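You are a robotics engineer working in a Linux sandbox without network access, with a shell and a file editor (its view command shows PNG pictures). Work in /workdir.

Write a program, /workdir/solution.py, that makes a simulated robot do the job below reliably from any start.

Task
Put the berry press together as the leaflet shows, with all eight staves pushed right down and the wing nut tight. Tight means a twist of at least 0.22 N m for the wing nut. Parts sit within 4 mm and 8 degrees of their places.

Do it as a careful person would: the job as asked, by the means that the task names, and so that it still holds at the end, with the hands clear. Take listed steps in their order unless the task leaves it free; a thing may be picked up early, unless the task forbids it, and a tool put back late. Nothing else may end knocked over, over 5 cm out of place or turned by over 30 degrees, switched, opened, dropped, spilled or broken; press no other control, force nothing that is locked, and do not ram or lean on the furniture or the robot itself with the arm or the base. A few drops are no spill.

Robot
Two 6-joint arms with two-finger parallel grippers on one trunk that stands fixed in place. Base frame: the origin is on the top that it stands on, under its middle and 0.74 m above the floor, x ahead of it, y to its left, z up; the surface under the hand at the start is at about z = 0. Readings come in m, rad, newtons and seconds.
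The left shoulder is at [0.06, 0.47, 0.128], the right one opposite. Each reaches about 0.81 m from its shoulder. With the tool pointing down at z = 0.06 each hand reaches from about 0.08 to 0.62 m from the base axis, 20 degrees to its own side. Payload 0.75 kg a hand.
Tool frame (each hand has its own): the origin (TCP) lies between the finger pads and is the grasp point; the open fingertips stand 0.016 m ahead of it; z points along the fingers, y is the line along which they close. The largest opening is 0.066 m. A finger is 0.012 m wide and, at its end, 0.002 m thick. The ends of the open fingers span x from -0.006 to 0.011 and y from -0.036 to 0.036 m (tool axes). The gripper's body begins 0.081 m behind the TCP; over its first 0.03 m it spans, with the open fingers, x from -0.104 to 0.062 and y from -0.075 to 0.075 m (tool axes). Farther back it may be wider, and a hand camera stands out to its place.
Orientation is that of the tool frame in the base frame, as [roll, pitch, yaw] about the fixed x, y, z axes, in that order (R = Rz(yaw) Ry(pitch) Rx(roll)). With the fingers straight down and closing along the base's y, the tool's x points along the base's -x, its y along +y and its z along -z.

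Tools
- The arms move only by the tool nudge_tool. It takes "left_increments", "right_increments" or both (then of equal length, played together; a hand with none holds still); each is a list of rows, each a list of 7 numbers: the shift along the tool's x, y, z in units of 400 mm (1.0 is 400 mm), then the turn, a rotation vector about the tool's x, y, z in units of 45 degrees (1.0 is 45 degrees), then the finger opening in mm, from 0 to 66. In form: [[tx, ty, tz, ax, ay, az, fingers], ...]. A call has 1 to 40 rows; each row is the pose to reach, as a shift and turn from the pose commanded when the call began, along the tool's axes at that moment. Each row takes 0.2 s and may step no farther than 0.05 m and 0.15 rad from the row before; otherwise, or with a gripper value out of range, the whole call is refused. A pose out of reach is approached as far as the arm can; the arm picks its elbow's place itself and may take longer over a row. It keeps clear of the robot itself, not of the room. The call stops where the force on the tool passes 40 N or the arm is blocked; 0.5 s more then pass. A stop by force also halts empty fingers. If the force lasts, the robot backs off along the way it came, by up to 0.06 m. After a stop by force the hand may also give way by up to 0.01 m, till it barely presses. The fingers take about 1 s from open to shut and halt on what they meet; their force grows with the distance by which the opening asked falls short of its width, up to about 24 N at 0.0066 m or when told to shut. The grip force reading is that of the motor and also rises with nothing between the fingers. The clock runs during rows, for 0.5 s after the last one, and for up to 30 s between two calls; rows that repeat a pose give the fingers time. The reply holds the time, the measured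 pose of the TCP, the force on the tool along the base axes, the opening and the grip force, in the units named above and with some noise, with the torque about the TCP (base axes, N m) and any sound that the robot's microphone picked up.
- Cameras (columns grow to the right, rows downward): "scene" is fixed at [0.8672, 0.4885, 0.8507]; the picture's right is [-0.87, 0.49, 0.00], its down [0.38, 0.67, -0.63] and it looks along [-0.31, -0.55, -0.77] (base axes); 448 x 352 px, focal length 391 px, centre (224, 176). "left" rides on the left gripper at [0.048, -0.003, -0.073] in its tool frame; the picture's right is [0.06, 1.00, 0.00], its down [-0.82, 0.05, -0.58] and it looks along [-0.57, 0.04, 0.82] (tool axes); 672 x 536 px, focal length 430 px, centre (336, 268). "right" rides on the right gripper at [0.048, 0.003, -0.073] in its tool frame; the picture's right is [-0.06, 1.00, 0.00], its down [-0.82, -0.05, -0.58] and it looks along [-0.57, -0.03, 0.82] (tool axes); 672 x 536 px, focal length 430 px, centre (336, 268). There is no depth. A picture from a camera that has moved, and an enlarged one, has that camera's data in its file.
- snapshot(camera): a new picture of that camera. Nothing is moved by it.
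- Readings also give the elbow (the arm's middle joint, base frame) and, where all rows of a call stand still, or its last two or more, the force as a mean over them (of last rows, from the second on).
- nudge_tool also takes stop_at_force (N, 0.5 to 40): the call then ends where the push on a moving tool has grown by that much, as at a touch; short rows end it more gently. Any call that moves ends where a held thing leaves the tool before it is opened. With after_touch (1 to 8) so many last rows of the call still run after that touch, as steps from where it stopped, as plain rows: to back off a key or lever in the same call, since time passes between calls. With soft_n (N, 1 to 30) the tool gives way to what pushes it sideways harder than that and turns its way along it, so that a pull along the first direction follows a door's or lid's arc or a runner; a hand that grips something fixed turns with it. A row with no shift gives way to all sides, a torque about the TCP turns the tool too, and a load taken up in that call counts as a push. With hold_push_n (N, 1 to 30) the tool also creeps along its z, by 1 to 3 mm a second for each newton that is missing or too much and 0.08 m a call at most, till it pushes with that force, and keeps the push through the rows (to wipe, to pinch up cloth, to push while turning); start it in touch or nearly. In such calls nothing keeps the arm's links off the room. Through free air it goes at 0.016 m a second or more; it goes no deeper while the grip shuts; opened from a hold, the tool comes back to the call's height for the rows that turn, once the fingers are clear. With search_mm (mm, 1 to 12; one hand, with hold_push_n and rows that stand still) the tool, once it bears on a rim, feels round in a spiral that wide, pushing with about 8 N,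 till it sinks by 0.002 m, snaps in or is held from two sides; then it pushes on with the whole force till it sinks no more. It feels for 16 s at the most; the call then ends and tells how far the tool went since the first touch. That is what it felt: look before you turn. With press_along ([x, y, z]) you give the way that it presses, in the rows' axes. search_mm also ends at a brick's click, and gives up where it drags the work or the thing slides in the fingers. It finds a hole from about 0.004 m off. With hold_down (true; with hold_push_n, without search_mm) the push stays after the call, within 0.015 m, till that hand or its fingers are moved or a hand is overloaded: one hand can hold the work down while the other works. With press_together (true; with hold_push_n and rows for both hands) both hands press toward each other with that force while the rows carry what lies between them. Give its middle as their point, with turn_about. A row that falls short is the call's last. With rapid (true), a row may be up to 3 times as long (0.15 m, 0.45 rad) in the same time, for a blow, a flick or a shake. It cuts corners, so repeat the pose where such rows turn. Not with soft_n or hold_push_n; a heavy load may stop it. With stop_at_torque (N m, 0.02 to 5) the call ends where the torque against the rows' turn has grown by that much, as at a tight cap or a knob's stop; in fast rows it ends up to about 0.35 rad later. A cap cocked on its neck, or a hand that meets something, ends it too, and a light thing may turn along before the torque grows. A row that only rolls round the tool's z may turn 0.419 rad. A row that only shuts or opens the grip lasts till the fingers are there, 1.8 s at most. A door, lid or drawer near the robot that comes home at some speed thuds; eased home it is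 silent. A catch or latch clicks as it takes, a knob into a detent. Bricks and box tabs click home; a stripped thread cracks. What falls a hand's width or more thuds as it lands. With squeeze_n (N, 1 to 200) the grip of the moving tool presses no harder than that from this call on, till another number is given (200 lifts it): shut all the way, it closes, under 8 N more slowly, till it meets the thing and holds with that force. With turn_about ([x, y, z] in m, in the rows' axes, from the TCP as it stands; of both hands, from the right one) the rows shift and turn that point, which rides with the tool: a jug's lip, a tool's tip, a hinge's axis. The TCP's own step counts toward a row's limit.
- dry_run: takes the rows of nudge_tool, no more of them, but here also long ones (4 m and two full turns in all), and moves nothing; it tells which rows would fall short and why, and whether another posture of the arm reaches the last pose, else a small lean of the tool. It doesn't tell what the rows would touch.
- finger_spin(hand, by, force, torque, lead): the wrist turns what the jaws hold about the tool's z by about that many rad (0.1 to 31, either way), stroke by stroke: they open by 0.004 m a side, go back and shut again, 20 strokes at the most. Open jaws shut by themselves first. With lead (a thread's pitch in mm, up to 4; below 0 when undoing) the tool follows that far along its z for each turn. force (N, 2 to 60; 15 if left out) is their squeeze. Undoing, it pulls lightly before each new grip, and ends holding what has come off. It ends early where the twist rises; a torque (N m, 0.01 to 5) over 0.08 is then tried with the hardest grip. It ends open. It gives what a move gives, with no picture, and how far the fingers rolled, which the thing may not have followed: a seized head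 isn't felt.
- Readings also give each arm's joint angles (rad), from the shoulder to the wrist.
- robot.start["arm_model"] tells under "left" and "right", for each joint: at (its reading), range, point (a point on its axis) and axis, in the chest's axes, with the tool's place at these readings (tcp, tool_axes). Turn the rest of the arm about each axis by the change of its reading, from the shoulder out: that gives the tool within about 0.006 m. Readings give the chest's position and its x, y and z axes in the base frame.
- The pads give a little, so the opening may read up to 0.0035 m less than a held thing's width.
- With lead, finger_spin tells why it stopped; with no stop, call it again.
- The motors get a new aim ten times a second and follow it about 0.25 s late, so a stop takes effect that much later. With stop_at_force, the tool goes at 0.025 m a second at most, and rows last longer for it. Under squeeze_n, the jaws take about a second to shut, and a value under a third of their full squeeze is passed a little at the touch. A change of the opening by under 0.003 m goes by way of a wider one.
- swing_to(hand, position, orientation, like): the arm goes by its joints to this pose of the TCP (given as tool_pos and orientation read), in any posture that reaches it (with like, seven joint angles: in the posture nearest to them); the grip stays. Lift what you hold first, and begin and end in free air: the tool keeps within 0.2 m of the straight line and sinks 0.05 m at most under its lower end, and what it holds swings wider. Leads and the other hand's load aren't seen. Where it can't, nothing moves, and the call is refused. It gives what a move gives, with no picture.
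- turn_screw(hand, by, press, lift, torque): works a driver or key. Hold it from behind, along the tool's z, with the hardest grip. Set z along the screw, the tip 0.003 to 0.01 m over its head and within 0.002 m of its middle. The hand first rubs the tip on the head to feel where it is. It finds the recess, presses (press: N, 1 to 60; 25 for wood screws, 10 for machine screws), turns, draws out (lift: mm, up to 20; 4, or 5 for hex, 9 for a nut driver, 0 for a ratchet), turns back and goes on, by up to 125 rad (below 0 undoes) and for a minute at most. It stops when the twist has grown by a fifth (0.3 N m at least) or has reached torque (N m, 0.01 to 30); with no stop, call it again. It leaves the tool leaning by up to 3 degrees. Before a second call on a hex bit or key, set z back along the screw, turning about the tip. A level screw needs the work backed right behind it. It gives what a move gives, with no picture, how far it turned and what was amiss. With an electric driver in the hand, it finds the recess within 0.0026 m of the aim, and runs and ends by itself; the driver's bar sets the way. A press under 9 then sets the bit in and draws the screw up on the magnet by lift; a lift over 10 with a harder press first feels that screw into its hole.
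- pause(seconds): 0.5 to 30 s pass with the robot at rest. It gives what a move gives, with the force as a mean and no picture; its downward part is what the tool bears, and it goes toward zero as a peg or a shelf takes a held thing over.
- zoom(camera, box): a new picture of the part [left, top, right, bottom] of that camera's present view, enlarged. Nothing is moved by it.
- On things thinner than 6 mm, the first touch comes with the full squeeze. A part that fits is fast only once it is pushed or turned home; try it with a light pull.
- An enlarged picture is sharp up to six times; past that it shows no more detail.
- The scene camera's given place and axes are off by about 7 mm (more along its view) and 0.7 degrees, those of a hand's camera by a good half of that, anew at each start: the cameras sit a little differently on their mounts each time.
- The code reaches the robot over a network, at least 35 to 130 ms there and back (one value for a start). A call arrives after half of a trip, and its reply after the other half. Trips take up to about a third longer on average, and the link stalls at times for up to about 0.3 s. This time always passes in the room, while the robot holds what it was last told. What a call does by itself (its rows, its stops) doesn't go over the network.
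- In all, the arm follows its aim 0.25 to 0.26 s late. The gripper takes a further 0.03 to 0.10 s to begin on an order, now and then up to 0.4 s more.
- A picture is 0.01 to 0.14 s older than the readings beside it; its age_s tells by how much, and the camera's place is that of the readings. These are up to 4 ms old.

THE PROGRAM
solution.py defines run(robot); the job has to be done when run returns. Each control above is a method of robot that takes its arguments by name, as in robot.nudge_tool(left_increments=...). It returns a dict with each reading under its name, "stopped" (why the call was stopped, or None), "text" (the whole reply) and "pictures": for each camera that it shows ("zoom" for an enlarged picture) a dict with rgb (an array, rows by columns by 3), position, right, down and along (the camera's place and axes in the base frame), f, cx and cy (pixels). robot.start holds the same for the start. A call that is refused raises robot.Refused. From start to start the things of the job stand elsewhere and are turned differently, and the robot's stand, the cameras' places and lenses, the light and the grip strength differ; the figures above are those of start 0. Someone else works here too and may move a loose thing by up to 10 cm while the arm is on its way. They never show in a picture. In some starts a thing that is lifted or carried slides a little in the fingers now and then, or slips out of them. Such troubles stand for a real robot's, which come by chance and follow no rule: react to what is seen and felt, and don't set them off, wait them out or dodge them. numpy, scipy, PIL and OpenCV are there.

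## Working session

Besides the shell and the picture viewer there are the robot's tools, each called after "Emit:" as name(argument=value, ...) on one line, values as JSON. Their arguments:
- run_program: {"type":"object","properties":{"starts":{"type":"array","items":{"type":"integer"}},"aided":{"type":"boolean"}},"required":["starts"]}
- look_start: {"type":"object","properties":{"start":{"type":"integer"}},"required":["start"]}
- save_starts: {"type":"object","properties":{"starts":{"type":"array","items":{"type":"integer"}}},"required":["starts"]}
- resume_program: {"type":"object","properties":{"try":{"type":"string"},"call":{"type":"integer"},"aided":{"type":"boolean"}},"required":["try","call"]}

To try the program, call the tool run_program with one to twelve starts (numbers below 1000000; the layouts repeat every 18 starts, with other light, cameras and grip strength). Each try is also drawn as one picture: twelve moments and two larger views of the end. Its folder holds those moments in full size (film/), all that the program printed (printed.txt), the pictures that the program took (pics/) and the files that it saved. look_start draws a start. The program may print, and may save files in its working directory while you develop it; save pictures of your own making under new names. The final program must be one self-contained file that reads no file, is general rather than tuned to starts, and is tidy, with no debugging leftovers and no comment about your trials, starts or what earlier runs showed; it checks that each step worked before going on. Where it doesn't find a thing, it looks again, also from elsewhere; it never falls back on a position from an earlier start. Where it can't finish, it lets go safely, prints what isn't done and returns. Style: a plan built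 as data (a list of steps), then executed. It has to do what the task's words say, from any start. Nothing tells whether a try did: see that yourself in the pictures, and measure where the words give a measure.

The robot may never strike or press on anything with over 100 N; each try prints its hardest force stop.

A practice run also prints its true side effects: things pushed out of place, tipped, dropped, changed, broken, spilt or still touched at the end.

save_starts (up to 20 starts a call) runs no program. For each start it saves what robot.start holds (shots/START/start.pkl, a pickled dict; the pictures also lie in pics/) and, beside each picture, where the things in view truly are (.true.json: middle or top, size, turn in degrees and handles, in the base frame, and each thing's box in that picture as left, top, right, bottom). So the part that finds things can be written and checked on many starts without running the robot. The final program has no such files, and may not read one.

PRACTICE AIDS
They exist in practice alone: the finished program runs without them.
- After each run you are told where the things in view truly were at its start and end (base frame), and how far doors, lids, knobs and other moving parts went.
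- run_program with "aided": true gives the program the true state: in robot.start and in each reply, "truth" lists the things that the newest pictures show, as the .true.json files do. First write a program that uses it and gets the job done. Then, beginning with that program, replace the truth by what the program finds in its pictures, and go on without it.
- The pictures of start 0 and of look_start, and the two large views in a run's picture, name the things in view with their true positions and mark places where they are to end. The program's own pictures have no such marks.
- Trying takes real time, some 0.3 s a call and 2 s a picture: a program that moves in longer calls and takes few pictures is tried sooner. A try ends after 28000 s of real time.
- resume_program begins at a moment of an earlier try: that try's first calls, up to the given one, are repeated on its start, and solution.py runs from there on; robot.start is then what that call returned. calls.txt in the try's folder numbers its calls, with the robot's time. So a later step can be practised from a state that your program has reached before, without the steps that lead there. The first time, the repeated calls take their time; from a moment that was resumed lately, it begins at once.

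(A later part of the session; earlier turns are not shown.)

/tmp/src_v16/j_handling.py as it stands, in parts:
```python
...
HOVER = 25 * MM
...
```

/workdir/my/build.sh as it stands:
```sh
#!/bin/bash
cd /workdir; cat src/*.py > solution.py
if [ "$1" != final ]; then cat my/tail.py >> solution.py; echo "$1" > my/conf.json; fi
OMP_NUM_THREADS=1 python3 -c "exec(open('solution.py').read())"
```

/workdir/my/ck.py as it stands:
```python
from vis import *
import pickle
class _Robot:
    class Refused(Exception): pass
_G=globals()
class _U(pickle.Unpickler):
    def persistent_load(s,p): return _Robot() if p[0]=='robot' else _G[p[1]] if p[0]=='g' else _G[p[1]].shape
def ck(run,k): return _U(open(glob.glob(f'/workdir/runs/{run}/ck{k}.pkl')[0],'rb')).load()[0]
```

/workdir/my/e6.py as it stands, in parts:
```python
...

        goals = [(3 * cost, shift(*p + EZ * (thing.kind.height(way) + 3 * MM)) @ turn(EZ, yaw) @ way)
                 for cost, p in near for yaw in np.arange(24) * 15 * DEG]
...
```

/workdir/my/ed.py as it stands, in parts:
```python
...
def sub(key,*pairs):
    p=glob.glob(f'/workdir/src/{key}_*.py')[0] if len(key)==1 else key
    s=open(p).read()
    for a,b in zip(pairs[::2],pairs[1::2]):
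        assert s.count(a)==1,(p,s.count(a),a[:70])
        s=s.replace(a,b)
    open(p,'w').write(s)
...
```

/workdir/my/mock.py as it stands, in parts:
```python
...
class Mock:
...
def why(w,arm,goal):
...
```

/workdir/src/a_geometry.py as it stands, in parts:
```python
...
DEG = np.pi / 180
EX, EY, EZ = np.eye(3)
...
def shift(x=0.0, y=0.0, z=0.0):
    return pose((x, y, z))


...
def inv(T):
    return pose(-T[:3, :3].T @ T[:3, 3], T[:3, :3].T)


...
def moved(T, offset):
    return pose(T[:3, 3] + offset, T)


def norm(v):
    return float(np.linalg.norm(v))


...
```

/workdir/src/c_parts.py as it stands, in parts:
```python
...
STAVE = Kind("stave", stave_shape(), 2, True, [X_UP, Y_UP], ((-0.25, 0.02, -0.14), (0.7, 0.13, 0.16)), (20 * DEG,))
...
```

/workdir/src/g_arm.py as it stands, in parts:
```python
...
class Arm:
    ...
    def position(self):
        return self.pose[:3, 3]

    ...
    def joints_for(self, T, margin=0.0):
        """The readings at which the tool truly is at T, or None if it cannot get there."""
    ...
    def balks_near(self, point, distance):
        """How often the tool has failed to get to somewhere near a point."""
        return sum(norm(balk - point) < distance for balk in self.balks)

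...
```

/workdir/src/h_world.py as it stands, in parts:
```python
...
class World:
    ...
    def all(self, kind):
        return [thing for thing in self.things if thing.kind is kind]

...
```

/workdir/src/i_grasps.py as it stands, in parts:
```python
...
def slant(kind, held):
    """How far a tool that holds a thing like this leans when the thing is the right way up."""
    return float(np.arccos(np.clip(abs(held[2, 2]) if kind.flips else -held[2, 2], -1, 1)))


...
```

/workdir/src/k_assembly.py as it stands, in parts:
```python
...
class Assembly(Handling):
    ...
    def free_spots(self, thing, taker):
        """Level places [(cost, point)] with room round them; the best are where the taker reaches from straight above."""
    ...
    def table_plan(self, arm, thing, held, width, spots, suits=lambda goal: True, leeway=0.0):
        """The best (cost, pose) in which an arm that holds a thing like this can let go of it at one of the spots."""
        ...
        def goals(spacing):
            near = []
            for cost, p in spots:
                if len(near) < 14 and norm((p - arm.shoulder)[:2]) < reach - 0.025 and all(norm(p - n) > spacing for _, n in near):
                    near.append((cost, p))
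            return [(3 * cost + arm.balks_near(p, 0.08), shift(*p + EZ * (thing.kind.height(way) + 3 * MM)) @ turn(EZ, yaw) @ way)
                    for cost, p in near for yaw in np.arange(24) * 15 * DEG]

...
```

```bash
cd /workdir; cat src/g_arm.py | sed -n 40,290p
```

```text
    return np.array([-side * heading, lean - ELBOW_BEND, bend + ELBOW_BEND, -side * np.arctan2(rest[1, 2], rest[0, 2]),
                     np.arccos(np.clip(rest[2, 2], -1, 1)), -side * np.arctan2(rest[2, 1], -rest[2, 0])])


def burden(q):
    """How much of its own weight the arm bears at the shoulder and at the elbow, each up to 1."""
    return np.array([(np.sin(q[1] + ELBOW_BEND) + np.sin(q[1] + q[2])) / 2, np.sin(q[1] + q[2])])


def hand_bodies(T, opening):
    return [(FINGERS[side], T @ shift(y=side * opening / 2)) for side in (-1, 1)] + [(PALM, T)]


class Arm:
    """An arm with soft, sticky joints whose true pose is somewhat off its readings.

    Its errors in the belief: six joint offsets, a shift of its base, two sags, and a wobble that fades as it moves.
    """

    def __init__(self, robot, belief, name):
        self.robot, self.belief, self.name = robot, belief, name
        self.side = 1 if name == "left" else -1
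        self.shoulder = np.array([0.06, 0.47 * self.side, 0.128])
        lasting = np.r_[np.array([1.3, 1.1, 1.3, 3, 2.6, 4]) * DEG, [3 * MM] * 3, [0.5 * DEG] * 2]
        self.errors, self.span = np.zeros(17), belief.add(self, np.diag(np.r_[lasting ** 2, np.diag(WOBBLE)]))
        self.q = np.delete(robot.start[f"{name}_joint angles"], 2)
        self.read(robot.start)
        self.goal, self.command, self.in_step = self.q.copy(), self.q.copy(), False
        self.way, self.trim = np.ones(6, int), np.zeros((2, 6))
        self.opening, self.held, self.hold, self.fingers_seen = min(self.width, WIDE_OPEN), None, None, False
        self.source, self.balks = None, []
        self.mount = inv(self.as_read(self.q)) @ View.of(robot.start["pictures"][name]).camera
        self.camera = Frame(belief, self, self.mount, spread_of(np.array([4.2, 4.2, 6.5]) * MM, 0.45 * DEG, self.mount))

    # ---- where it is

    def correct(self, change):
        self.errors += change

    def offsets(self, q):
        return self.errors[:6] + np.r_[0, self.errors[9:11] * burden(q), 0, 0, 0]

    def as_read(self, q):
        return linkage(self.shoulder, q)[2]

    def pose_at(self, q):
        return nudged(moved(self.as_read(q + self.offsets(q)), self.errors[6:9]), self.errors[11:])

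    @property
    def pose(self):
        return self.pose_at(self.q)

    @property
    def position(self):
        return self.pose[:3, 3]

    def rates(self):
        jacobian = linkage(self.shoulder, self.q + self.offsets(self.q))[3]
        rates = self.belief.blank()
        rates[:, self.span] = np.c_[jacobian, np.eye(6, 3), jacobian[:, 1:3] * burden(self.q), np.eye(6)]
        return rates

    def joints_for(self, T, margin=0.0):
        """The readings at which the tool truly is at T, or None if it cannot get there."""
        q = solve_joints(self.shoulder, moved(nudged(T, -self.errors[11:]), -self.errors[6:9]))
        if q is None:
            return None
        q = q - self.offsets(q)
        q[5] = wrap(q[5])
        return q if np.all((q > JOINT_LOW + margin) & (q < JOINT_HIGH - margin / 4)) else None

    def must_reach(self, T):
        q = self.joints_for(T)
        if q is None:
            raise Trouble(f"the {self.name} arm cannot reach {T[:3, 3].round(3)}")
        return q

    def balks_near(self, point, distance):
        """How often the tool has failed to get to somewhere near a point."""
        return sum(norm(balk - point) < distance for balk in self.balks)

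    def raised(self, q, height, straight=True):
        """Joint angles with the tool so much higher: straight up, drawn in as far as that takes, or from the shoulder."""
        T = self.pose_at(q)
        for inward in np.arange(0, 0.3, 0.01) if height and straight else ():
            above = self.joints_for(moved(T, height * EZ + inward * unit((self.shoulder - T[:3, 3]) * [1, 1, 0])))
            if above is not None and abs(above[5] - q[5]) < 1:
                return above
        return np.clip(q + height * np.array([0, -2.2, 0, 0, 1.8, 0]), JOINT_LOW, JOINT_HIGH) if height else q

    def bodies(self, q=None, opening=None):
        q, opening = self.q if q is None else q, self.width if opening is None else opening
        return hand_bodies(self.pose_at(q), opening) + list(zip(LINKS, linkage(self.shoulder, q + self.offsets(q))))

    def read(self, reply):
        self.width = reply[f"{self.name}_gripper_width"]
        self.wrench = np.r_[reply[f"{self.name}_contact_force"], reply[f"{self.name}_wrist_torque"]]
        axes = Rotation.from_euler("xyz", reply[f"{self.name}_orientation"]).as_matrix()
        self.read_pose(pose(reply[f"{self.name}_tool_pos"], axes), np.delete(reply[f"{self.name}_joint angles"], 2))

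    def read_pose(self, T, q):
        _, _, tool, jacobian = linkage(self.shoulder, q)
        weighted = jacobian.T * np.repeat([1, 0.05], 3)
        q = q + np.linalg.solve(weighted @ jacobian + 1e-3 * np.eye(6), weighted @ step_between(tool, T))
        kept = np.exp(-norm(q - self.q) / 0.6 - 0.12 * min(1, norm(q - self.q) / 0.01))
        self.q = q
        self.errors[11:] *= kept
        span, rates = slice(self.span.stop - 6, self.span.stop), self.belief.blank()
        rates[:, span] = kept * np.eye(6)
        self.belief.redefine(span, rates, (1 - kept ** 2) * WOBBLE)

    def snapshot(self):
        view = View.of(self.robot.snapshot(camera=self.name)["pictures"][self.name])
        self.read_pose(view.camera @ inv(self.mount), self.q)
        view.camera = self.camera.pose
        return view

    # ---- how it moves

    def aim(self, goal):
        """The command that leaves the joints at goal when they arrive the way they last went."""
        sag = np.r_[0, [0.024, 0.006] * burden(goal), 0, 0.002, 0]
        return goal - sag + SLIDING_LAG * (2 * self.way - 1) + self.trim[self.way, range(6)]

    def send(self, commands, **options):
        """Plays joint commands as rows, in as few calls as it takes; returns the last reply."""
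        commands = list(commands)
        while True:
            start, rows = self.as_read(self.command), []
            while commands and len(rows) < 40 and (not rows or norm(rows[-1][3:6]) < 3.4):
                step = step_between(self.as_read(self.command), self.as_read(commands[0]))
                most = 0.4 if np.array_equal(self.command[:5], commands[0][:5]) else 0.14
                share = min(1, 0.047 / (norm(step[:3]) + 1e-9), most / (norm(step[3:]) + 1e-9))
                self.command = commands.pop(0) if share == 1 else self.command + (commands[0] - self.command) * min(share, 0.7)
                local = inv(start) @ self.as_read(self.command)
                rows.append([*(local[:3, 3] / 0.4).tolist(), *(rotvec(local) / (45 * DEG)).tolist(), round(self.opening / MM, 2)])
            reply = self.call("nudge_tool", **{f"{self.name}_increments": rows}, **options)
            if reply["stopped"]:
                self.lose_step()
            if self.held and (self.width < self.hold.width - 6 * MM or "left the tool" in (reply["stopped"] or "")):
                self.lose_hold()
            if reply["stopped"] and not options:
                raise Trouble(f"the {self.name} arm was stopped: {reply['stopped']}")
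            if reply["stopped"] or not commands:
                return reply

    def call(self, control, **arguments):
        try:
            reply = getattr(self.robot, control)(**arguments)
        except self.robot.Refused as refusal:
            raise Trouble(f"{control} was refused: {refusal}") from refusal
        self.read(reply)
        return reply

    def lose_step(self):
        """After a call that chose its own end, the command is known only roughly."""
        self.goal, self.in_step = self.q.copy(), False
        self.command = self.aim(self.goal)

    def lose_hold(self):
        thing, self.held = self.held, None
        thing.attach(None)
        thing.found = thing.fitted
        raise Slip(f"the {thing.kind.name} slipped out of the fingers")

    def regain_step(self):
        T = self.as_read(self.command)
        self.call("swing_to", hand=self.name, position=T[:3, 3].tolist(), like=np.insert(self.command, 2, 0).tolist(),
                  orientation=Rotation.from_matrix(T[:3, :3]).as_euler("xyz").tolist())
        self.in_step = True

    def follow(self, goals, free=True, **options):
        """Leads the joints through goals, one a row. A free run teaches how far they come to rest off their aim."""
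        commands, run = [], np.zeros(6)
        for goal, ahead in zip(goals, [*goals[2:], goals[-1], goals[-1]]):
            way = np.where(np.abs(ahead - self.goal) > 1.5e-3, ahead > self.goal, self.way)
            way = np.where(np.abs(goal - self.goal) > 1e-3, goal > self.goal, way)
            run = run * (way == self.way) + np.abs(goal - self.goal)
            self.way, self.goal = way, goal
            commands.append(self.aim(goal))
        reply = self.send(commands, **options)
        if free and self.in_step:
            error = np.clip(self.goal - self.q, -0.03, 0.03) * (run > 0.008)
            self.trim += 0.3 * error
            self.trim[self.way, range(6)] += 0.45 * error
        return reply

    def sweep(self, start, end, pace=0.04):
        """Goals along a straight way of the joints, easing in and out."""
        poses = [self.as_read(q) for q in np.linspace(start, end, 5)]
        steps = np.abs([step_between(a, b) for a, b in itertools.pairwise(poses)])
        length = 4 * max(max(norm(s[:3]) / pace, norm(s[3:]) / 0.135) for s in steps)
        strides = np.r_[0.4, 0.75, np.ones(max(0, int(np.ceil(length - 2.3)))), 0.75, 0.4] if length > 0.5 else np.ones(1)
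        return [start + (end - start) * share for share in np.cumsum(strides) / strides.sum()]

    def line(self, start, end, pace=8 * MM):
        """Goals along a straight way of the tool."""
        step = step_between(start, end)
        count = int(max(2, np.ceil(norm(step[:3]) / pace), np.ceil(norm(step[3:]) / 0.1)))
        return [self.must_reach(nudged(start, step * k / count)) for k in range(1, count + 1)]

    def onward(self, offset, pace=8 * MM):
        """Goals that carry on from the last one by an offset of the tool."""
        start = self.pose_at(self.goal)
        return self.line(start, moved(start, offset), pace)

    def run_up(self, T, direction, length=12 * MM):
        """Goals that come to T along a direction, with every joint sliding, as it must to end where it is told."""
        goal = self.must_reach(T)
        before = self.joints_for(moved(T, -length * direction))
        if before is None:
            before = 2 * goal - self.must_reach(moved(T, length * direction))
        lead = goal - before
        lead = np.where(lead < -1e-3, -1, 1) * np.maximum(np.abs(lead), 0.013)
        return [goal - lead * share for share in (1, 1, 0.7, 0.45, 0.2, 0, 0)]

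    def miss(self, T, point, direction):
        """How far a point (in the tool's frame) lies sideways of where it would with the tool at T."""
        return norm(cross(apply(T, point) - apply(self.pose, point), direction))

    def settle(self, T, direction, point, tolerance, tries=2):
        """Comes to T again and again until a point on the tool lies within a tolerance of its line."""
        for _ in range(tries):
            error = step_between(self.pose, T)
            if self.miss(T, point, direction) < tolerance and norm(error[:3]) < 3 * MM and norm(error[3:]) < 1.2 * DEG:
                return
            goals = self.run_up(T, direction)
            self.follow(self.sweep(self.goal, goals[0], 0.015) + goals[1:])

    def roll_to(self, angle):
        """Turns the last joint alone."""
        angles = np.linspace(self.goal[5], angle, 2 + int(abs(angle - self.goal[5]) / 0.36))[1:]
        self.follow([np.r_[self.goal[:5], a] for a in (*angles, angle, angle)], free=False)

    def relax(self):
        """Stops pushing: the command comes back to where the joints are."""
        self.goal = self.q.copy()
        calm = self.aim(self.goal) - SLIDING_LAG * (2 * self.way - 1)
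        self.send(np.linspace(self.command, calm, 4)[1:])

    def set_opening(self, opening):
        self.opening = float(np.clip(opening, 0, WIDE_OPEN))
        self.send([self.command])
```

```bash
cd /workdir; pkill -f mc.py; my/build.sh '{}'; cd my; cat mc.py | head -120; (OMP_NUM_THREADS=1 timeout 560 python3 mc.py 13:1 > /tmp/mcA.txt 2>&1 &); OMP_NUM_THREADS=1 timeout 560 python3 mc.py 0:1 12:2; sleep 20; cat /tmp/mcA.txt
```

```text
import mock
from mock import *
def place_ok(job,thing,T,margin):
    ob=job.standing(thing); loc=apply(inv(job.board.pose),T[:3,3])
    if abs(loc[1])+thing.shape.radius*.5>.56 or loc[0]>.17: return False
    e=beyond_board(job.board.pose,T[:3,3])
    if -.5*thing.shape.radius<e<thing.shape.radius+.003 and not(thing.kind is PAN): return False
    if thing.kind is PAN and e>-.06: return False
    pts=apply(T,thing.shape.skin)
    return KDTree(ob.points[:,:2]).query(pts[:,:2])[0].min()>margin and min(norm((T[:3,3]-a.shoulder)[:2]) for a in job.arms)<.74
def displace(job,thing,rng,drop):
    for _ in range(200):
        d=rng.uniform(0,.07) if drop else rng.uniform(.05,.1); a=rng.uniform(0,7)
        R=turn(EZ,rng.uniform(0,7))@thing.kind.rests[rng.integers(len(thing.kind.rests))] if drop else turn(EZ,rng.uniform(-.6,.6))@job.fallen_flat(thing.kind,thing.pose)
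        p=thing.position+[d*np.cos(a),d*np.sin(a),0]
        T=pose([*p[:2],job.level(p)+thing.kind.height(R)],R) if thing.kind is not PAN else pose(p,turn(EZ,rng.uniform(-.6,.6))@thing.pose)
        if place_ok(job,thing,T,.003 if drop else .012):
            LOG.append('<%s %s %s up%.0f>'%('DROP' if drop else 'MOVE',thing.kind.name.split()[-1],T[:2,3].round(2),T[2,2])); thing.put(T,spread_of(1*MM,2*DEG)); thing.found=True; return True
    return False
EV={}
_sight=Handling.sight
def sight(w,arm,thing,*a):
    if EV.get('move') is thing and not thing.left_at:
        EV['move']=None
        if displace(w,thing,EV['rng'],False): return False
    return True
Handling.sight=sight
_pk=Handling.pick
def pk2(w,arm,thing,g):
    _pk(w,arm,thing,g)
    if EV.get('drop') is thing:
        EV['drop']=None; arm.held=None; thing.attach(None); arm.opening=arm.width=.012
        if not displace(w,thing,EV['rng'],True): thing.put(w.fallen_flat(thing.kind,thing.pose),spread_of(1*MM,2*DEG))
        raise Slip('slip')
Handling.pick=pk2
Handling.take_stock=lambda w:None
Handling.route=mock._route
def one(st,seed):
    LOG.clear(); t0=time.time(); job=make(st); rng=np.random.default_rng(1000*seed+st)
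    others=[t for t in job.things if t.kind is not STAVE]+job.all(STAVE)[seed%8:][:1]
    EV.update(rng=rng,move=others[rng.integers(len(others))],drop=others[1+rng.integers(len(others)-1)] if others[0].kind is PAN else None)
    staves=[t.position for t in job.all(STAVE)]
    job.helper,job.builder=sorted(job.arms,key=lambda arm:norm(arm.shoulder-np.mean(staves,0)))
    try:
        for a in job.arms: job.rest(a)
        for k,step in enumerate(make_plan()[1:-2]):
            errs=[]
            for n in range(6):
                try:
                    step.do(job,*step.arguments)
                    if step.arguments or job.pan_is_near(): break
                except Trouble as e:
                    errs.append(str(e)); LOG.append('[%s]'%e)
                    if n==5 or errs.count(str(e))==3:
                        mock._P(open(f'/tmp/mc_{st}_{seed}.pkl','wb')).dump((job,k+1)); raise
                    job.recover()
        LOG.append('OK')
    except Trouble as e: LOG.append('FAIL %s: %s %s'%(step.name,e,[f.name for f in traceback.extract_tb(e.__traceback__)][1:]))
    except Exception: LOG.append('CRASH '+traceback.format_exc()[-600:])
    print(st,seed,'%.0fs'%(time.time()-t0),' '.join(LOG),flush=True)
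if __name__=='__main__':
    for a in sys.argv[1:]:
        st,seed=a.split(':')
        for s in (range(18) if st=='a' else [int(st)]): one(s,int(seed))
0 1 99s R:cage(t11 s0) <MOVE cage [ 0.26 -0.39] up1> [the cage is not where it was] R:cage(t0 s0) R:tube(t40 s52) ->0.38,-0.42 R:tube(t0 s0) R:plate(t1 s15) R:block(t0 s0) <DROP block [0.4  0.03] up1> [slip] R:block(t7 s7) R:block(t15 s15) L:collar(t49 s82) ->0.40,-0.05 R:collar(t0 s0) L:nut(t22 s23) ->0.40,-0.05 R:nut(t0 s0) OK
12 2 102s R:cage(t0 s0) ->0.61,-0.54 R:block(t0 s0) ->0.55,-0.34 R:cage(t0 s0) R:tube(t1 s0) <DROP tube [ 0.47 -0.42] up0> [slip] R:tube(t38 s52) ->0.51,-0.44 R:tube(t0 s0) R:plate(t4 s8) R:block(t0 s0) R:block(t23 s23) R:collar(t30 s30) L:nut(t15 s15) <MOVE nut [0.62 0.15] up1> [the wing nut is not where it was] L:nut(t30 s30) ->0.39,-0.05 R:nut(t15 s15) ->0.40,-0.41 R:nut(t0 s0) OK
13 1 130s R:cage(t8 s0) <MOVE cage [ 0.31 -0.38] up1> [the cage is not where it was] R:block(t0 s0) ->0.32,-0.19 R:cage(t0 s0) R:tube(t30 s30) ->0.44,-0.45 R:tube(t0 s0) R:plate(t7 s8) R:block(t0 s0) R:block(t15 s15) L:collar(t38 s38) ->0.23,-0.19 [the left arm finds no free way] ->0.23,-0.19 [the left arm finds no free way] ->0.23,-0.19 [the left arm finds no free way] FAIL fit the thrust collar: the left arm finds no free way ['fit_part', 'fetch', 'empty_hands', 'set_aside', 'pd', 'put_down', 'travel']
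```

```bash
cd /workdir/my; sed -n 1,200p mock.py | cut -c1-220; cat t25.py | head -40
```

```text
from vis import *
import traceback
cams=pickle.load(open('cams.pkl','rb'))
NAME={PAN:'press pan',CAGE:'stave cage',STAVE:'oak stave',TUBE:'drain tube',PLATE:'pressing plate',BLOCK:'pressing block',COLLAR:'thrust collar',NUT:'wing nut'}
class Mock:
    class Refused(Exception): pass
    def __init__(s,d): s.start=d; s.calls=0; s.rows=0
def mcall(a,control,**k):
    a.robot.calls+=1; rows=k.get(a.name+'_increments',[]); a.robot.rows+=len(rows)
    a.q=a.goal.copy(); a.width=a.opening if a.opening>0 else (a.hold.width if a.held else a.expect)
    return dict(stopped=None)
Arm.call=mcall
Arm.snapshot=lambda a:None
World.look=lambda *a,**k:None
World.see=lambda *a,**k:True
Assembly.see_press=lambda *a,**k:True
def msearch(w,things):
    for t in things: t.found=True
Handling.search=msearch
_so=Handling.shut_on
def so(w,arm,thing,spot): arm.expect=spot.width; return _so(w,arm,thing,spot)
Handling.shut_on=so
Assembly.is_seated=lambda w,s:s.thing is not None
Assembly.start_thread=lambda *a:True
LOG=[]
_pick=Handling.pick
def pk(w,arm,thing,g):
    if thing.kind is not STAVE or g.cost>.3: LOG.append('%s:%s(t%.0f s%.0f)'%(arm.name[0].upper(),thing.kind.name.split()[-1],angle_between((thing.pose@g.tool)[:3,2],-EZ)/DEG,slant(thing.kind,g.held)/DEG))
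    return _pick(w,arm,thing,g)
Handling.pick=pk
_pd=Handling.put_down
def pd(w,arm,goal): LOG.append('->%.2f,%.2f'%tuple(goal[:2,3])); return _pd(w,arm,goal)
Handling.put_down=pd
_rk=Assembly.push
def rk(w,t):
    p=t.position; _rk(w,t); LOG.append('RAKE %s %s'%(t.kind.name,(t.position-p).round(2)))
Assembly.push=rk
_ho=Assembly.hand_over
def ho(w):
    t=w.helper.held; r=_ho(w)
    if t.kind is not STAVE: LOG.append('HAND %s %s s%.0f'%(r,t.position.round(2),slant(t.kind,inv(t.local))/DEG))
    return r
Assembly.hand_over=ho
def make(st):
    d=pickle.load(open(f'/workdir/shots/{st}/start.pkl','rb')); job=Assembly(Mock(d)); F=cams[st][1]; T=truths(st)
    job.find_board(); b=job.board.pose; board=pose([*apply(F,[.0557,-.2465,0])[:2],0],F)
    job.leaflet=board@inv(b)@job.leaflet; job.board.put(board,np.zeros((6,6)))
    
    det=pickle.load(open(f'/tmp/det{st}.pkl','rb'))
    for kind in KIT:
        for thing,t in zip(job.all(kind),T[NAME[kind]]):
            c=np.array(t['centre'])
            if kind is PAN: P=pan_pose(t)
            elif kind is STAVE: P=pose([*c[:2],.0195],board@X_UP)
            else:
                m=[m for m in det if m[1]==kind.name and norm(m[2][:3,3]-c)<.025]
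                R=max(m,key=lambda m:m[0])[2] if m else np.eye(4) if kind is not PLATE else turn(EX,.26)
                P=pose(c-R[:3,:3]@kind.shape.middle,R)
            thing.put(P,spread_of(1*MM,2*DEG)); thing.found=thing.seen=True; job.ground(thing)
    for a in job.arms: a.expect=.0118
    return job
def why(w,arm,goal):
    def gaps(q):
        B=arm.bodies(q,max(arm.width,arm.opening)); N=['f','f','palm','upper','fore']
        if arm.held: B.append((arm.held.shape,B[2][1]@arm.held.local)); N.append('held')
        O=[(t.kind.name.split()[-1],[t.body]) for t in w.things if t is not arm.held]+[('leaflet',[(LEAFLET,w.leaflet)])]+[('arm',a.bodies()) for a in w.arms if a is not arm]
        g=min((Obstacles(b,w.board.pose).gap([x]),n,m) for m,b in O for n,x in zip(N,B)); return '%.0f %s/%s at %s'%(g[0]*1e3,*g[1:],arm.pose_at(q)[:3,3].round(2)),g[0]
    print('  start',gaps(arm.q)[0],'goal',gaps(goal)[0],arm.q.round(1),goal.round(1))
    for h in (.1,.27):
        C=[arm.q,arm.raised(arm.q,h),arm.raised(goal,h),goal]
        print('  ',h,[min((gaps(q) for q in np.linspace(a,b,6)),key=lambda g:g[1])[0] for a,b in itertools.pairwise(C)])
_route=Handling.route
def rt(w,arm,goal):
    r=_route(w,arm,goal)
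    if r is None: why(w,arm,goal)
    return r
Handling.route=rt
if __name__=='__main__':
  for st in map(int,sys.argv[1:]):
    LOG.clear(); t0=time.time(); job=make(st)
    try:
        for a in job.arms: job.rest(a)
        for step in make_plan()[1:]:
            if 'tight' in step.name or 'hands' in step.name: continue
            for n in range(3):
                try:
                    step.do(job,*step.arguments)
                    if step.arguments or job.pan_is_near(): break
                    LOG.append('towed to %s'%job.pan.position.round(2))
                except Trouble as e:
                    if n==2: raise
                    LOG.append('[%s]'%e)
            if not step.arguments: job.pan_is_near(); LOG.append('SITE %s'%job.site[:2].round(2))
        LOG.append('OK')
    except Trouble as e: LOG.append('FAIL %s: %s %s'%(step.name,e,[f.name for f in traceback.extract_tb(e.__traceback__)][1:]))
    print(st,'%.0fs %d calls %d rows'%(time.time()-t0,job.robot.calls,job.robot.rows),' '.join(LOG),flush=True)
import vis
class _P(pickle.Pickler):
    def persistent_id(s,o):
        if isinstance(o,Mock): return ('robot',)
        if isinstance(o,(Kind,Shape)):
            for n,v in vars(vis).items():
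                if v is o: return ('g',n)
                if isinstance(v,Kind) and v.shape is o: return ('shape',n)
        if isinstance(o,type) and vars(vis).get(o.__name__) is o: return ('g',o.__name__)
from ck import *
from collections import Counter
def why(job,arm,thing,obst=None,top=6):
    O=[(t.kind.name.split()[-1],Obstacles([t.body],job.board.pose)) for t in job.things if t is not thing and t.found and (obst is None or t in obst)]+[('leaflet',Obstacles([(LEAFLET,job.leaflet)],job.board.pose))]
    G=reachable_grasps(arm,thing); rows=[]; N=['f','f','palm','upper','fore']
    for g in G:
        T=thing.pose@g.tool; op=g.opening-10*MM; ob=O[-1][1]
        lift=max(0,TIP_HEIGHT-ob.height(hand_bodies(T,op)+hand_bodies(T,g.pinch.width))); T=moved(T,min(lift,g.pinch.give+2*MM)*EZ)
        worst=(g.pinch.give+2*MM-lift,'lift '+N[int(np.argmin([ob.height([b]) for b in hand_bodies(T,op)]))])
        if worst[0]<-.008: continue
        for back in (0,STAND_OFF):
            q=arm.joints_for(T@shift(z=-back))
            if q is None: worst=min(worst,(-.001,'reach back')); continue
            B=arm.bodies(q,op)
            worst=min(worst,min((o.gap([b])-.1*back-.0015,'%s/%s %d'%(n,m,back>0)) for m,o in O for n,b in zip(N,B)))
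            if back==0: worst=min(worst,(min(s.distance(at,apply(thing.pose,thing.shape.skin)) for s,at in B[:3])-2*MM,'own'))
        rows.append((worst[0],worst[1],angle_between(T[:3,2],-EZ)/DEG,heading_of(T[:3,2])/DEG,g.pinch.centre/MM,arm.joints_for(T)))
    print(arm.name,len(G),'grasps')
    for r in sorted(rows,key=lambda r:-r[0])[:top]: print('  %.1f %s tilt %.0f head %.0f'%(r[0]/MM,*r[1:4]),r[4].round(0),None if r[5] is None else r[5].round(2))
if __name__=='__main__':
    job=ck('019_start42',14)
    t=job.loose(BLOCK)[0]; print(t.position,heading_of(t.pose[:3,0])/DEG,job.leaflet[:3,3],job.pan.position)
    for a in job.arms: why(job,a,t)
    why(job,job.builder,t,[])
    job=ck('019_start29','15x'); t=job.loose(COLLAR)[0]; print(t.position,beyond_board(job.board.pose,t.position),t.pose[2,:3])
    why(job,job.helper,t,top=10)
```

```bash
cd /workdir; cat src/i_grasps.py | sed -n 60,210p
```

```text
def tool_at(spot, z, y):
    """The tool's pose in a thing's frame for a pinch, pointing along z and closing along y."""
    x = cross(y, z)
    return pose(spot.centre + z * (spot.depth - FINGER_TIP) - x * spot.pad, np.c_[x, y, z])


def slant(kind, held):
    """How far a tool that holds a thing like this leans when the thing is the right way up."""
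    return float(np.arccos(np.clip(abs(held[2, 2]) if kind.flips else -held[2, 2], -1, 1)))


def release_pose(kind, held):
    """How to turn a thing held like this before letting go: level, or so that it falls level; None if there is no way."""
    for way in kind.rests:
        rest = min((way @ like for like in kind.likes(24 if way[2, 2] < 0.5 else 1)), key=lambda R: R[2] @ held[:, 2])
        z = (rest @ held)[:3, 2]
        tip = np.clip(angle_between(z, -EZ) - 45 * DEG, 0, TOPPLES.get(kind, 0))
        if angle_between(z, -EZ) - tip < 53 * DEG:
            return turn(unit(cross(z, -EZ)), tip) @ rest
    return None


def reachable_grasps(arm, thing):
    """Grasps from above that the arm can reach, the most natural first."""
    T, found = thing.pose, []
    up = T[2, :3]
    for spot in PINCHES[thing.kind]:
        if abs(spot.across @ up) > 0.6 or spot.centre @ up < -6 * MM:
            continue
        normal = unit(up - (up @ spot.across) * spot.across)
        for z, skewed, sign in itertools.product(spot.directions(), spot.skews, (1, -1)):
            if -z @ up < np.cos(STEEPEST):
                continue
            held = tool_at(spot, z, sign * spot.across)
            tool = pose(spot.centre, rot(normal * skewed)) @ pose(-spot.centre) @ held
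            q = arm.joints_for(T @ tool, 0.03)
            if q is not None:
                lean = angle_between(z, -up) + (slant(thing.kind, held) if thing.kind is not STAVE else 0)
                cost = (spot.cost + lean + 2.5 * abs(skewed) + 1.5 * abs(spot.across @ up) + 0.03 * norm(q - arm.q)
                        + 3 * max(0, ELBOW_BEND + 0.5 - q[2]) + 0.3 * abs(q[3]) + 2 * max(0, abs(q[5]) - 2.7)
                        + sum(0.7 * arm.balks_near(apply(T @ tool, -back * EZ), 12 * MM) for back in (0, STAND_OFF)))
                opening = spot.width / np.cos(skewed) + 14 * MM * abs(np.tan(skewed)) + 18 * MM
                found.append(Grasp(spot, tool, held, opening, cost))
    return sorted(found, key=lambda grasp: grasp.cost)


def free_grasp(arm, thing, grasp, obstacles, room):
    """The grasp, raised off the table as far as it must be, or None if the hand has no room for it."""
    T, lift, lack = thing.pose @ grasp.tool, 0.0, 1.0
    while lack > 0.2 * MM:
        lack = max(0, TIP_HEIGHT - obstacles.height(hand_bodies(T, grasp.opening) + hand_bodies(T, grasp.pinch.width)))
        T, lift = moved(T, lack * EZ), lift + lack
        if lift > grasp.pinch.give:
            return None
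    own = apply(thing.pose, thing.shape.skin)
    for back in (0, 0.4 * STAND_OFF, STAND_OFF):
        q = arm.joints_for(T @ shift(z=-back))
        if q is None or obstacles.gap(arm.bodies(q, grasp.opening)) < room + 0.1 * back:
            return None
        if min(shape.distance(at, own) for shape, at in arm.bodies(q, grasp.opening)[:3]) < 2 * MM:
            return None
    rise = thing.pose[2, :3] * lift
    return Grasp(grasp.pinch, moved(grasp.tool, rise), moved(grasp.held, rise), grasp.opening, grasp.cost)


def sample(ranked, most):
    """The first of a ranked list and some of the rest, about so many in all."""
    return ranked[:most // 2] + ranked[most // 2::max(1, 2 * len(ranked) // most - 1)]


def free_grasps(arm, thing, obstacles, suits, mosts=(120, 120, 900)):
    """Suitable grasps with ample room round the hand, then those with less; of each class so many are tried."""
    grasps = list(filter(suits, reachable_grasps(arm, thing)))
    for most, (room, narrower, higher) in zip(mosts, np.array([[7, 0, 0], [2.5, 7, 0], [1.5, 10, 2]]) * MM):
        for grasp in filter(suits, sample(grasps, most)):
            spot = replace(grasp.pinch, give=grasp.pinch.give + higher)
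            free = free_grasp(arm, thing, replace(grasp, pinch=spot, opening=grasp.opening - narrower), obstacles, room)
            if free:
                yield free


def stretch(arm, kind, T):
    """About how far an arm has to reach out for the handiest pinch on a thing at T."""
    outward = unit((T[:3, 3] - arm.shoulder) * [1, 1, 0])

    def reach(spot):
        swing = max(0, np.arcsin(min(1, abs(T[:3, :3] @ spot.across @ outward))) - max(spot.skews) / 2)
        return (apply(T, spot.centre) - arm.shoulder) @ outward + HAND * (1 - np.cos(swing))

    return min((reach(spot) for spot in PINCHES[kind] if abs(spot.across @ T[2, :3]) < 0.6), default=1.0)


def pushes(kind, T):
    """Strokes [(fingertip's path, thing's poses, slant)] that slide a thing at T along from its side."""
    skin = apply(T, kind.shape.skin) - T[:3, 3]
    sides = ConvexHull(skin[skin[:, 2] < skin[:, 2].min() + 12 * MM, :2]).equations
    for ray, slanted in itertools.product(circle(1, 36), np.array([0, 20, -20]) * DEG):
        side = min(sides, key=lambda side: side[:2] @ ray / side[2])
        lever, outward = np.r_[-ray * side[2] / (side[:2] @ ray), 0], np.r_[side[:2], 0]
        force = rot(slanted * EZ) @ -outward
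        spin = cross(lever, force) / (0.55 * kind.shape.radius) ** 2
        pace = 4 * MM / norm(force + cross(spin, lever))
        step = pose(T[:3, 3] + pace * force, rot(pace * spin)) @ pose(-T[:3, 3])
        motions = [np.linalg.matrix_power(step, k) for k in range(15)]
        path = [T[:3, 3] + lever + 9 * MM * outward] + [apply(M, T[:3, 3] + lever) for M in motions]
        for count in (8, 11, 15):
            yield path[:count + 1], [M @ T for M in motions[:count]], slanted


def ways_to_take(kind, held, width):
    """Pinches [(pinch, tool's pose in the thing's frame)] for taking a thing out of a hand that holds it like this."""
    if kind is STAVE:
        end = -int(np.sign(apply(held, FINGER_TIP * EZ)[2]))
        ways = [(STAVE_ENDS[end], -end * EZ)]
    else:
        ways = [(spot, z) for spot in (NUT_WINGS if kind is NUT else PINCHES[kind]) for z in spot.directions()
                if 65 * DEG < angle_between(z, held[:3, 2]) < 112 * DEG]

    def sweep(T, shut):
        return hand_bodies(T, shut) + hand_bodies(T, shut + 18 * MM) + hand_bodies(T @ shift(z=-20 * MM), shut + 18 * MM)

    giver, found = Obstacles(sweep(held, width), None), []
    for (spot, z), sign in itertools.product(ways, (1, -1)):
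        taken = tool_at(spot, z, sign * spot.across)
        if kind is STAVE or release_pose(kind, taken) is not None:
            gap = giver.gap(sweep(taken, spot.width))
            if gap > 4 * MM:
                found.append((0.2 * spot.cost + 0.2 * slant(kind, taken) - 100 * min(gap, 14 * MM), spot, taken))
    return [way[1:] for way in sorted(found, key=lambda way: way[0])]


def best_goal(arm, held, opening, goals, rises, fits):
    """Of the poses [(cost, pose)] for a held thing, the easiest that fits and is in reach at each rise above it."""
    options = []
    for cost, goal in goals:
        joints = []
        for rise in rises:
            joints.append(arm.joints_for(moved(goal @ held, rise * EZ), 0.06))
            if joints[-1] is None or abs(joints[-1][5] - joints[0][5]) > 1:
                break
        else:
            q = joints[0]
            options.append((cost + 0.05 * norm(q - arm.q) + 0.5 * abs(q[3]) + 2 * max(0, abs(q[5]) - 2.6)
                            + 2 * max(0, ELBOW_BEND + 0.6 - min(j[2] for j in joints)), goal, q))
    options.sort(key=lambda option: option[0])
    return next(((cost, goal) for cost, goal, q in options[:120] if fits(goal, arm.bodies(q, opening))), None)
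```

```bash
cd /workdir/my; cat ck.py | head -40; cat > t36.py <<'E'
import mock
from mock import *
class U(pickle.Unpickler):
    def persistent_load(s,pid):
        if pid[0]=='robot': return Mock(None)
        v=vars(mock.vis)[pid[1]]
        return v if pid[0]=='g' else v.shape
def load(f): return U(open(f,'rb')).load()
if __name__=='__main__':
    job,k=load('/tmp/mc_13_1.pkl'); arm=job.helper; t=arm.held
    print(job.leaflet[:3,3],job.site,arm.position,arm.balks,slant(t.kind,inv(t.local))/DEG)
    for x in job.things: print(x.kind.name,x.position.round(3),x.fitted) if x.kind is not STAVE else 0
    sp=job.free_spots(t,job.builder)
    print([(round(c,2),p[:2].round(2)) for c,p in sp[:400:20]])
    pl=job.table_plan(arm,t,inv(t.local),arm.hold.width,sp); print(pl[0],pl[1][:3,3])
    q=arm.joints_for(moved(pl[1]@inv(t.local),HOVER*EZ)); why(job,arm,q)
E
OMP_NUM_THREADS=1 python3 t36.py
```

```text
from vis import *
import pickle
class _Robot:
    class Refused(Exception): pass
_G=globals()
class _U(pickle.Unpickler):
    def persistent_load(s,p): return _Robot() if p[0]=='robot' else _G[p[1]] if p[0]=='g' else _G[p[1]].shape
def ck(run,k): return _U(open(glob.glob(f'/workdir/runs/{run}/ck{k}.pkl')[0],'rb')).load()[0]
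[0.334  0.1598 0.    ] [ 0.4739 -0.2382  0.014 ] [0.7068 0.2542 0.0757] [array([ 0.2273, -0.1879,  0.0447]), array([ 0.2273, -0.1879,  0.0447]), array([ 0.2273, -0.1879,  0.0447])] 37.99999999999999
pan [ 0.474 -0.238  0.014] False
cage [ 0.474 -0.238  0.074] True
drain tube [ 0.474 -0.238  0.069] True
pressing plate [ 0.474 -0.238  0.111] True
pressing block [ 0.474 -0.238  0.152] True
pressing block [ 0.474 -0.238  0.136] True
thrust collar [0.716 0.254 0.064] False
wing nut [0.661 0.276 0.023] False
[(np.float64(0.34), array([ 0.43, -0.04])), (np.float64(0.41), array([ 0.58, -0.42])), (np.float64(0.43), array([ 0.55, -0.42])), (np.float64(0.44), array([ 0.57, -0.46])), (np.float64(0.45), array([ 0.46, -0.46])), (np.float64(0.46), array([ 0.49, -0.48])), (np.float64(0.91), array([ 0.46, -0.09])), (np.float64(0.94), array([ 0.61, -0.33])), (np.float64(0.96), array([ 0.64, -0.34])), (np.float64(0.97), array([ 0.64, -0.31])), (np.float64(0.98), array([ 0.41, -0.42])), (np.float64(0.99), array([ 0.65, -0.3 ])), (np.float64(1.0), array([ 0.52, -0.01])), (np.float64(1.01), array([ 0.55, -0.03])), (np.float64(1.02), array([ 0.65, -0.18])), (np.float64(1.03), array([ 0.64, -0.24])), (np.float64(1.04), array([ 0.42, -0.48])), (np.float64(1.06), array([ 0.46, -0.49])), (np.float64(1.07), array([ 0.25, -0.15])), (np.float64(1.08), array([ 0.39, -0.48]))]
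4.67404644255381 [ 0.2337 -0.1943  0.008 ]
  start 30 held/nut at [0.71 0.25 0.08] goal 30 f/arm at [ 0.23 -0.19  0.04] [ 0.4  0.9  0.8 -0.3  0.8 -2.6] [ 1.4  1.   0.8 -0.5  0.9 -2.3]
   0.1 ['30 held/nut at [0.71 0.25 0.08]', '-36 fore/leaflet at [ 0.35 -0.14  0.15]', '10 palm/leaflet at [ 0.23 -0.19  0.14]']
   0.27 ['30 held/nut at [0.71 0.25 0.08]', '14 upper/leaflet at [ 0.32 -0.06  0.32]', '-5 palm/leaflet at [ 0.22 -0.15  0.21]']
```

```bash
cd /workdir/my; cat ed.py; python3 - <<'E'
from ed import *
sub('k',"""                if len(near) < 14 and norm((p - arm.shoulder)[:2]) < reach - 0.025 and all(norm(p - n) > spacing for _, n in near):
""","""                if (len(near) < 14 and norm((p - arm.shoulder)[:2]) < reach - 0.025 and not arm.balks_near(p, 0.08)
                        and all(norm(p - n) > spacing for _, n in near)):
""","(3 * cost + arm.balks_near(p, 0.08), shift(","(3 * cost, shift(")
E
cd ..; my/build.sh '{}'; cd my; OMP_NUM_THREADS=1 timeout 560 python3 mc.py 13:1
```

```text
import glob
def sub(key,*pairs):
    p=glob.glob(f'/workdir/src/{key}_*.py')[0] if len(key)==1 else key
    s=open(p).read()
    for a,b in zip(pairs[::2],pairs[1::2]):
        assert s.count(a)==1,(p,s.count(a),a[:70])
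        s=s.replace(a,b)
    open(p,'w').write(s)
def between(key,start,end,new):
    p=glob.glob(f'/workdir/src/{key}_*.py')[0] if len(key)==1 else key
    s=open(p).read(); assert s.count(start)==1,(s.count(start),start)
    i=s.index(start); j=s.index(end,i+len(start)) if end else len(s)
    open(p,'w').write(s[:i]+new+s[j:])
13 1 139s R:cage(t8 s0) <MOVE cage [ 0.31 -0.38] up1> [the cage is not where it was] R:block(t0 s0) ->0.32,-0.19 R:cage(t0 s0) R:tube(t30 s30) ->0.44,-0.45 R:tube(t0 s0) R:plate(t7 s8) R:block(t0 s0) R:block(t15 s15) L:collar(t38 s38) ->0.23,-0.19 [the left arm finds no free way] ->0.46,0.03 R:collar(t22 s22) L:nut(t56 s56) <DROP nut [0.7  0.25] up1> [slip] RAKE wing nut [-0.02 -0.02  0.  ] L:nut(t56 s56) ->0.30,-0.18 [the left arm finds no free way] ->0.47,0.00 R:nut(t15 s15) ->0.28,-0.19 R:nut(t0 s0) OK
```

```bash
cd /workdir; rm -rf src_bak25; cp -r src src_bak25; cd my; (OMP_NUM_THREADS=1 nohup nice -n 15 python3 mc.py a:3 a:4 a:5 > mc2.txt 2>&1 &)
```

```text
(no output)
```

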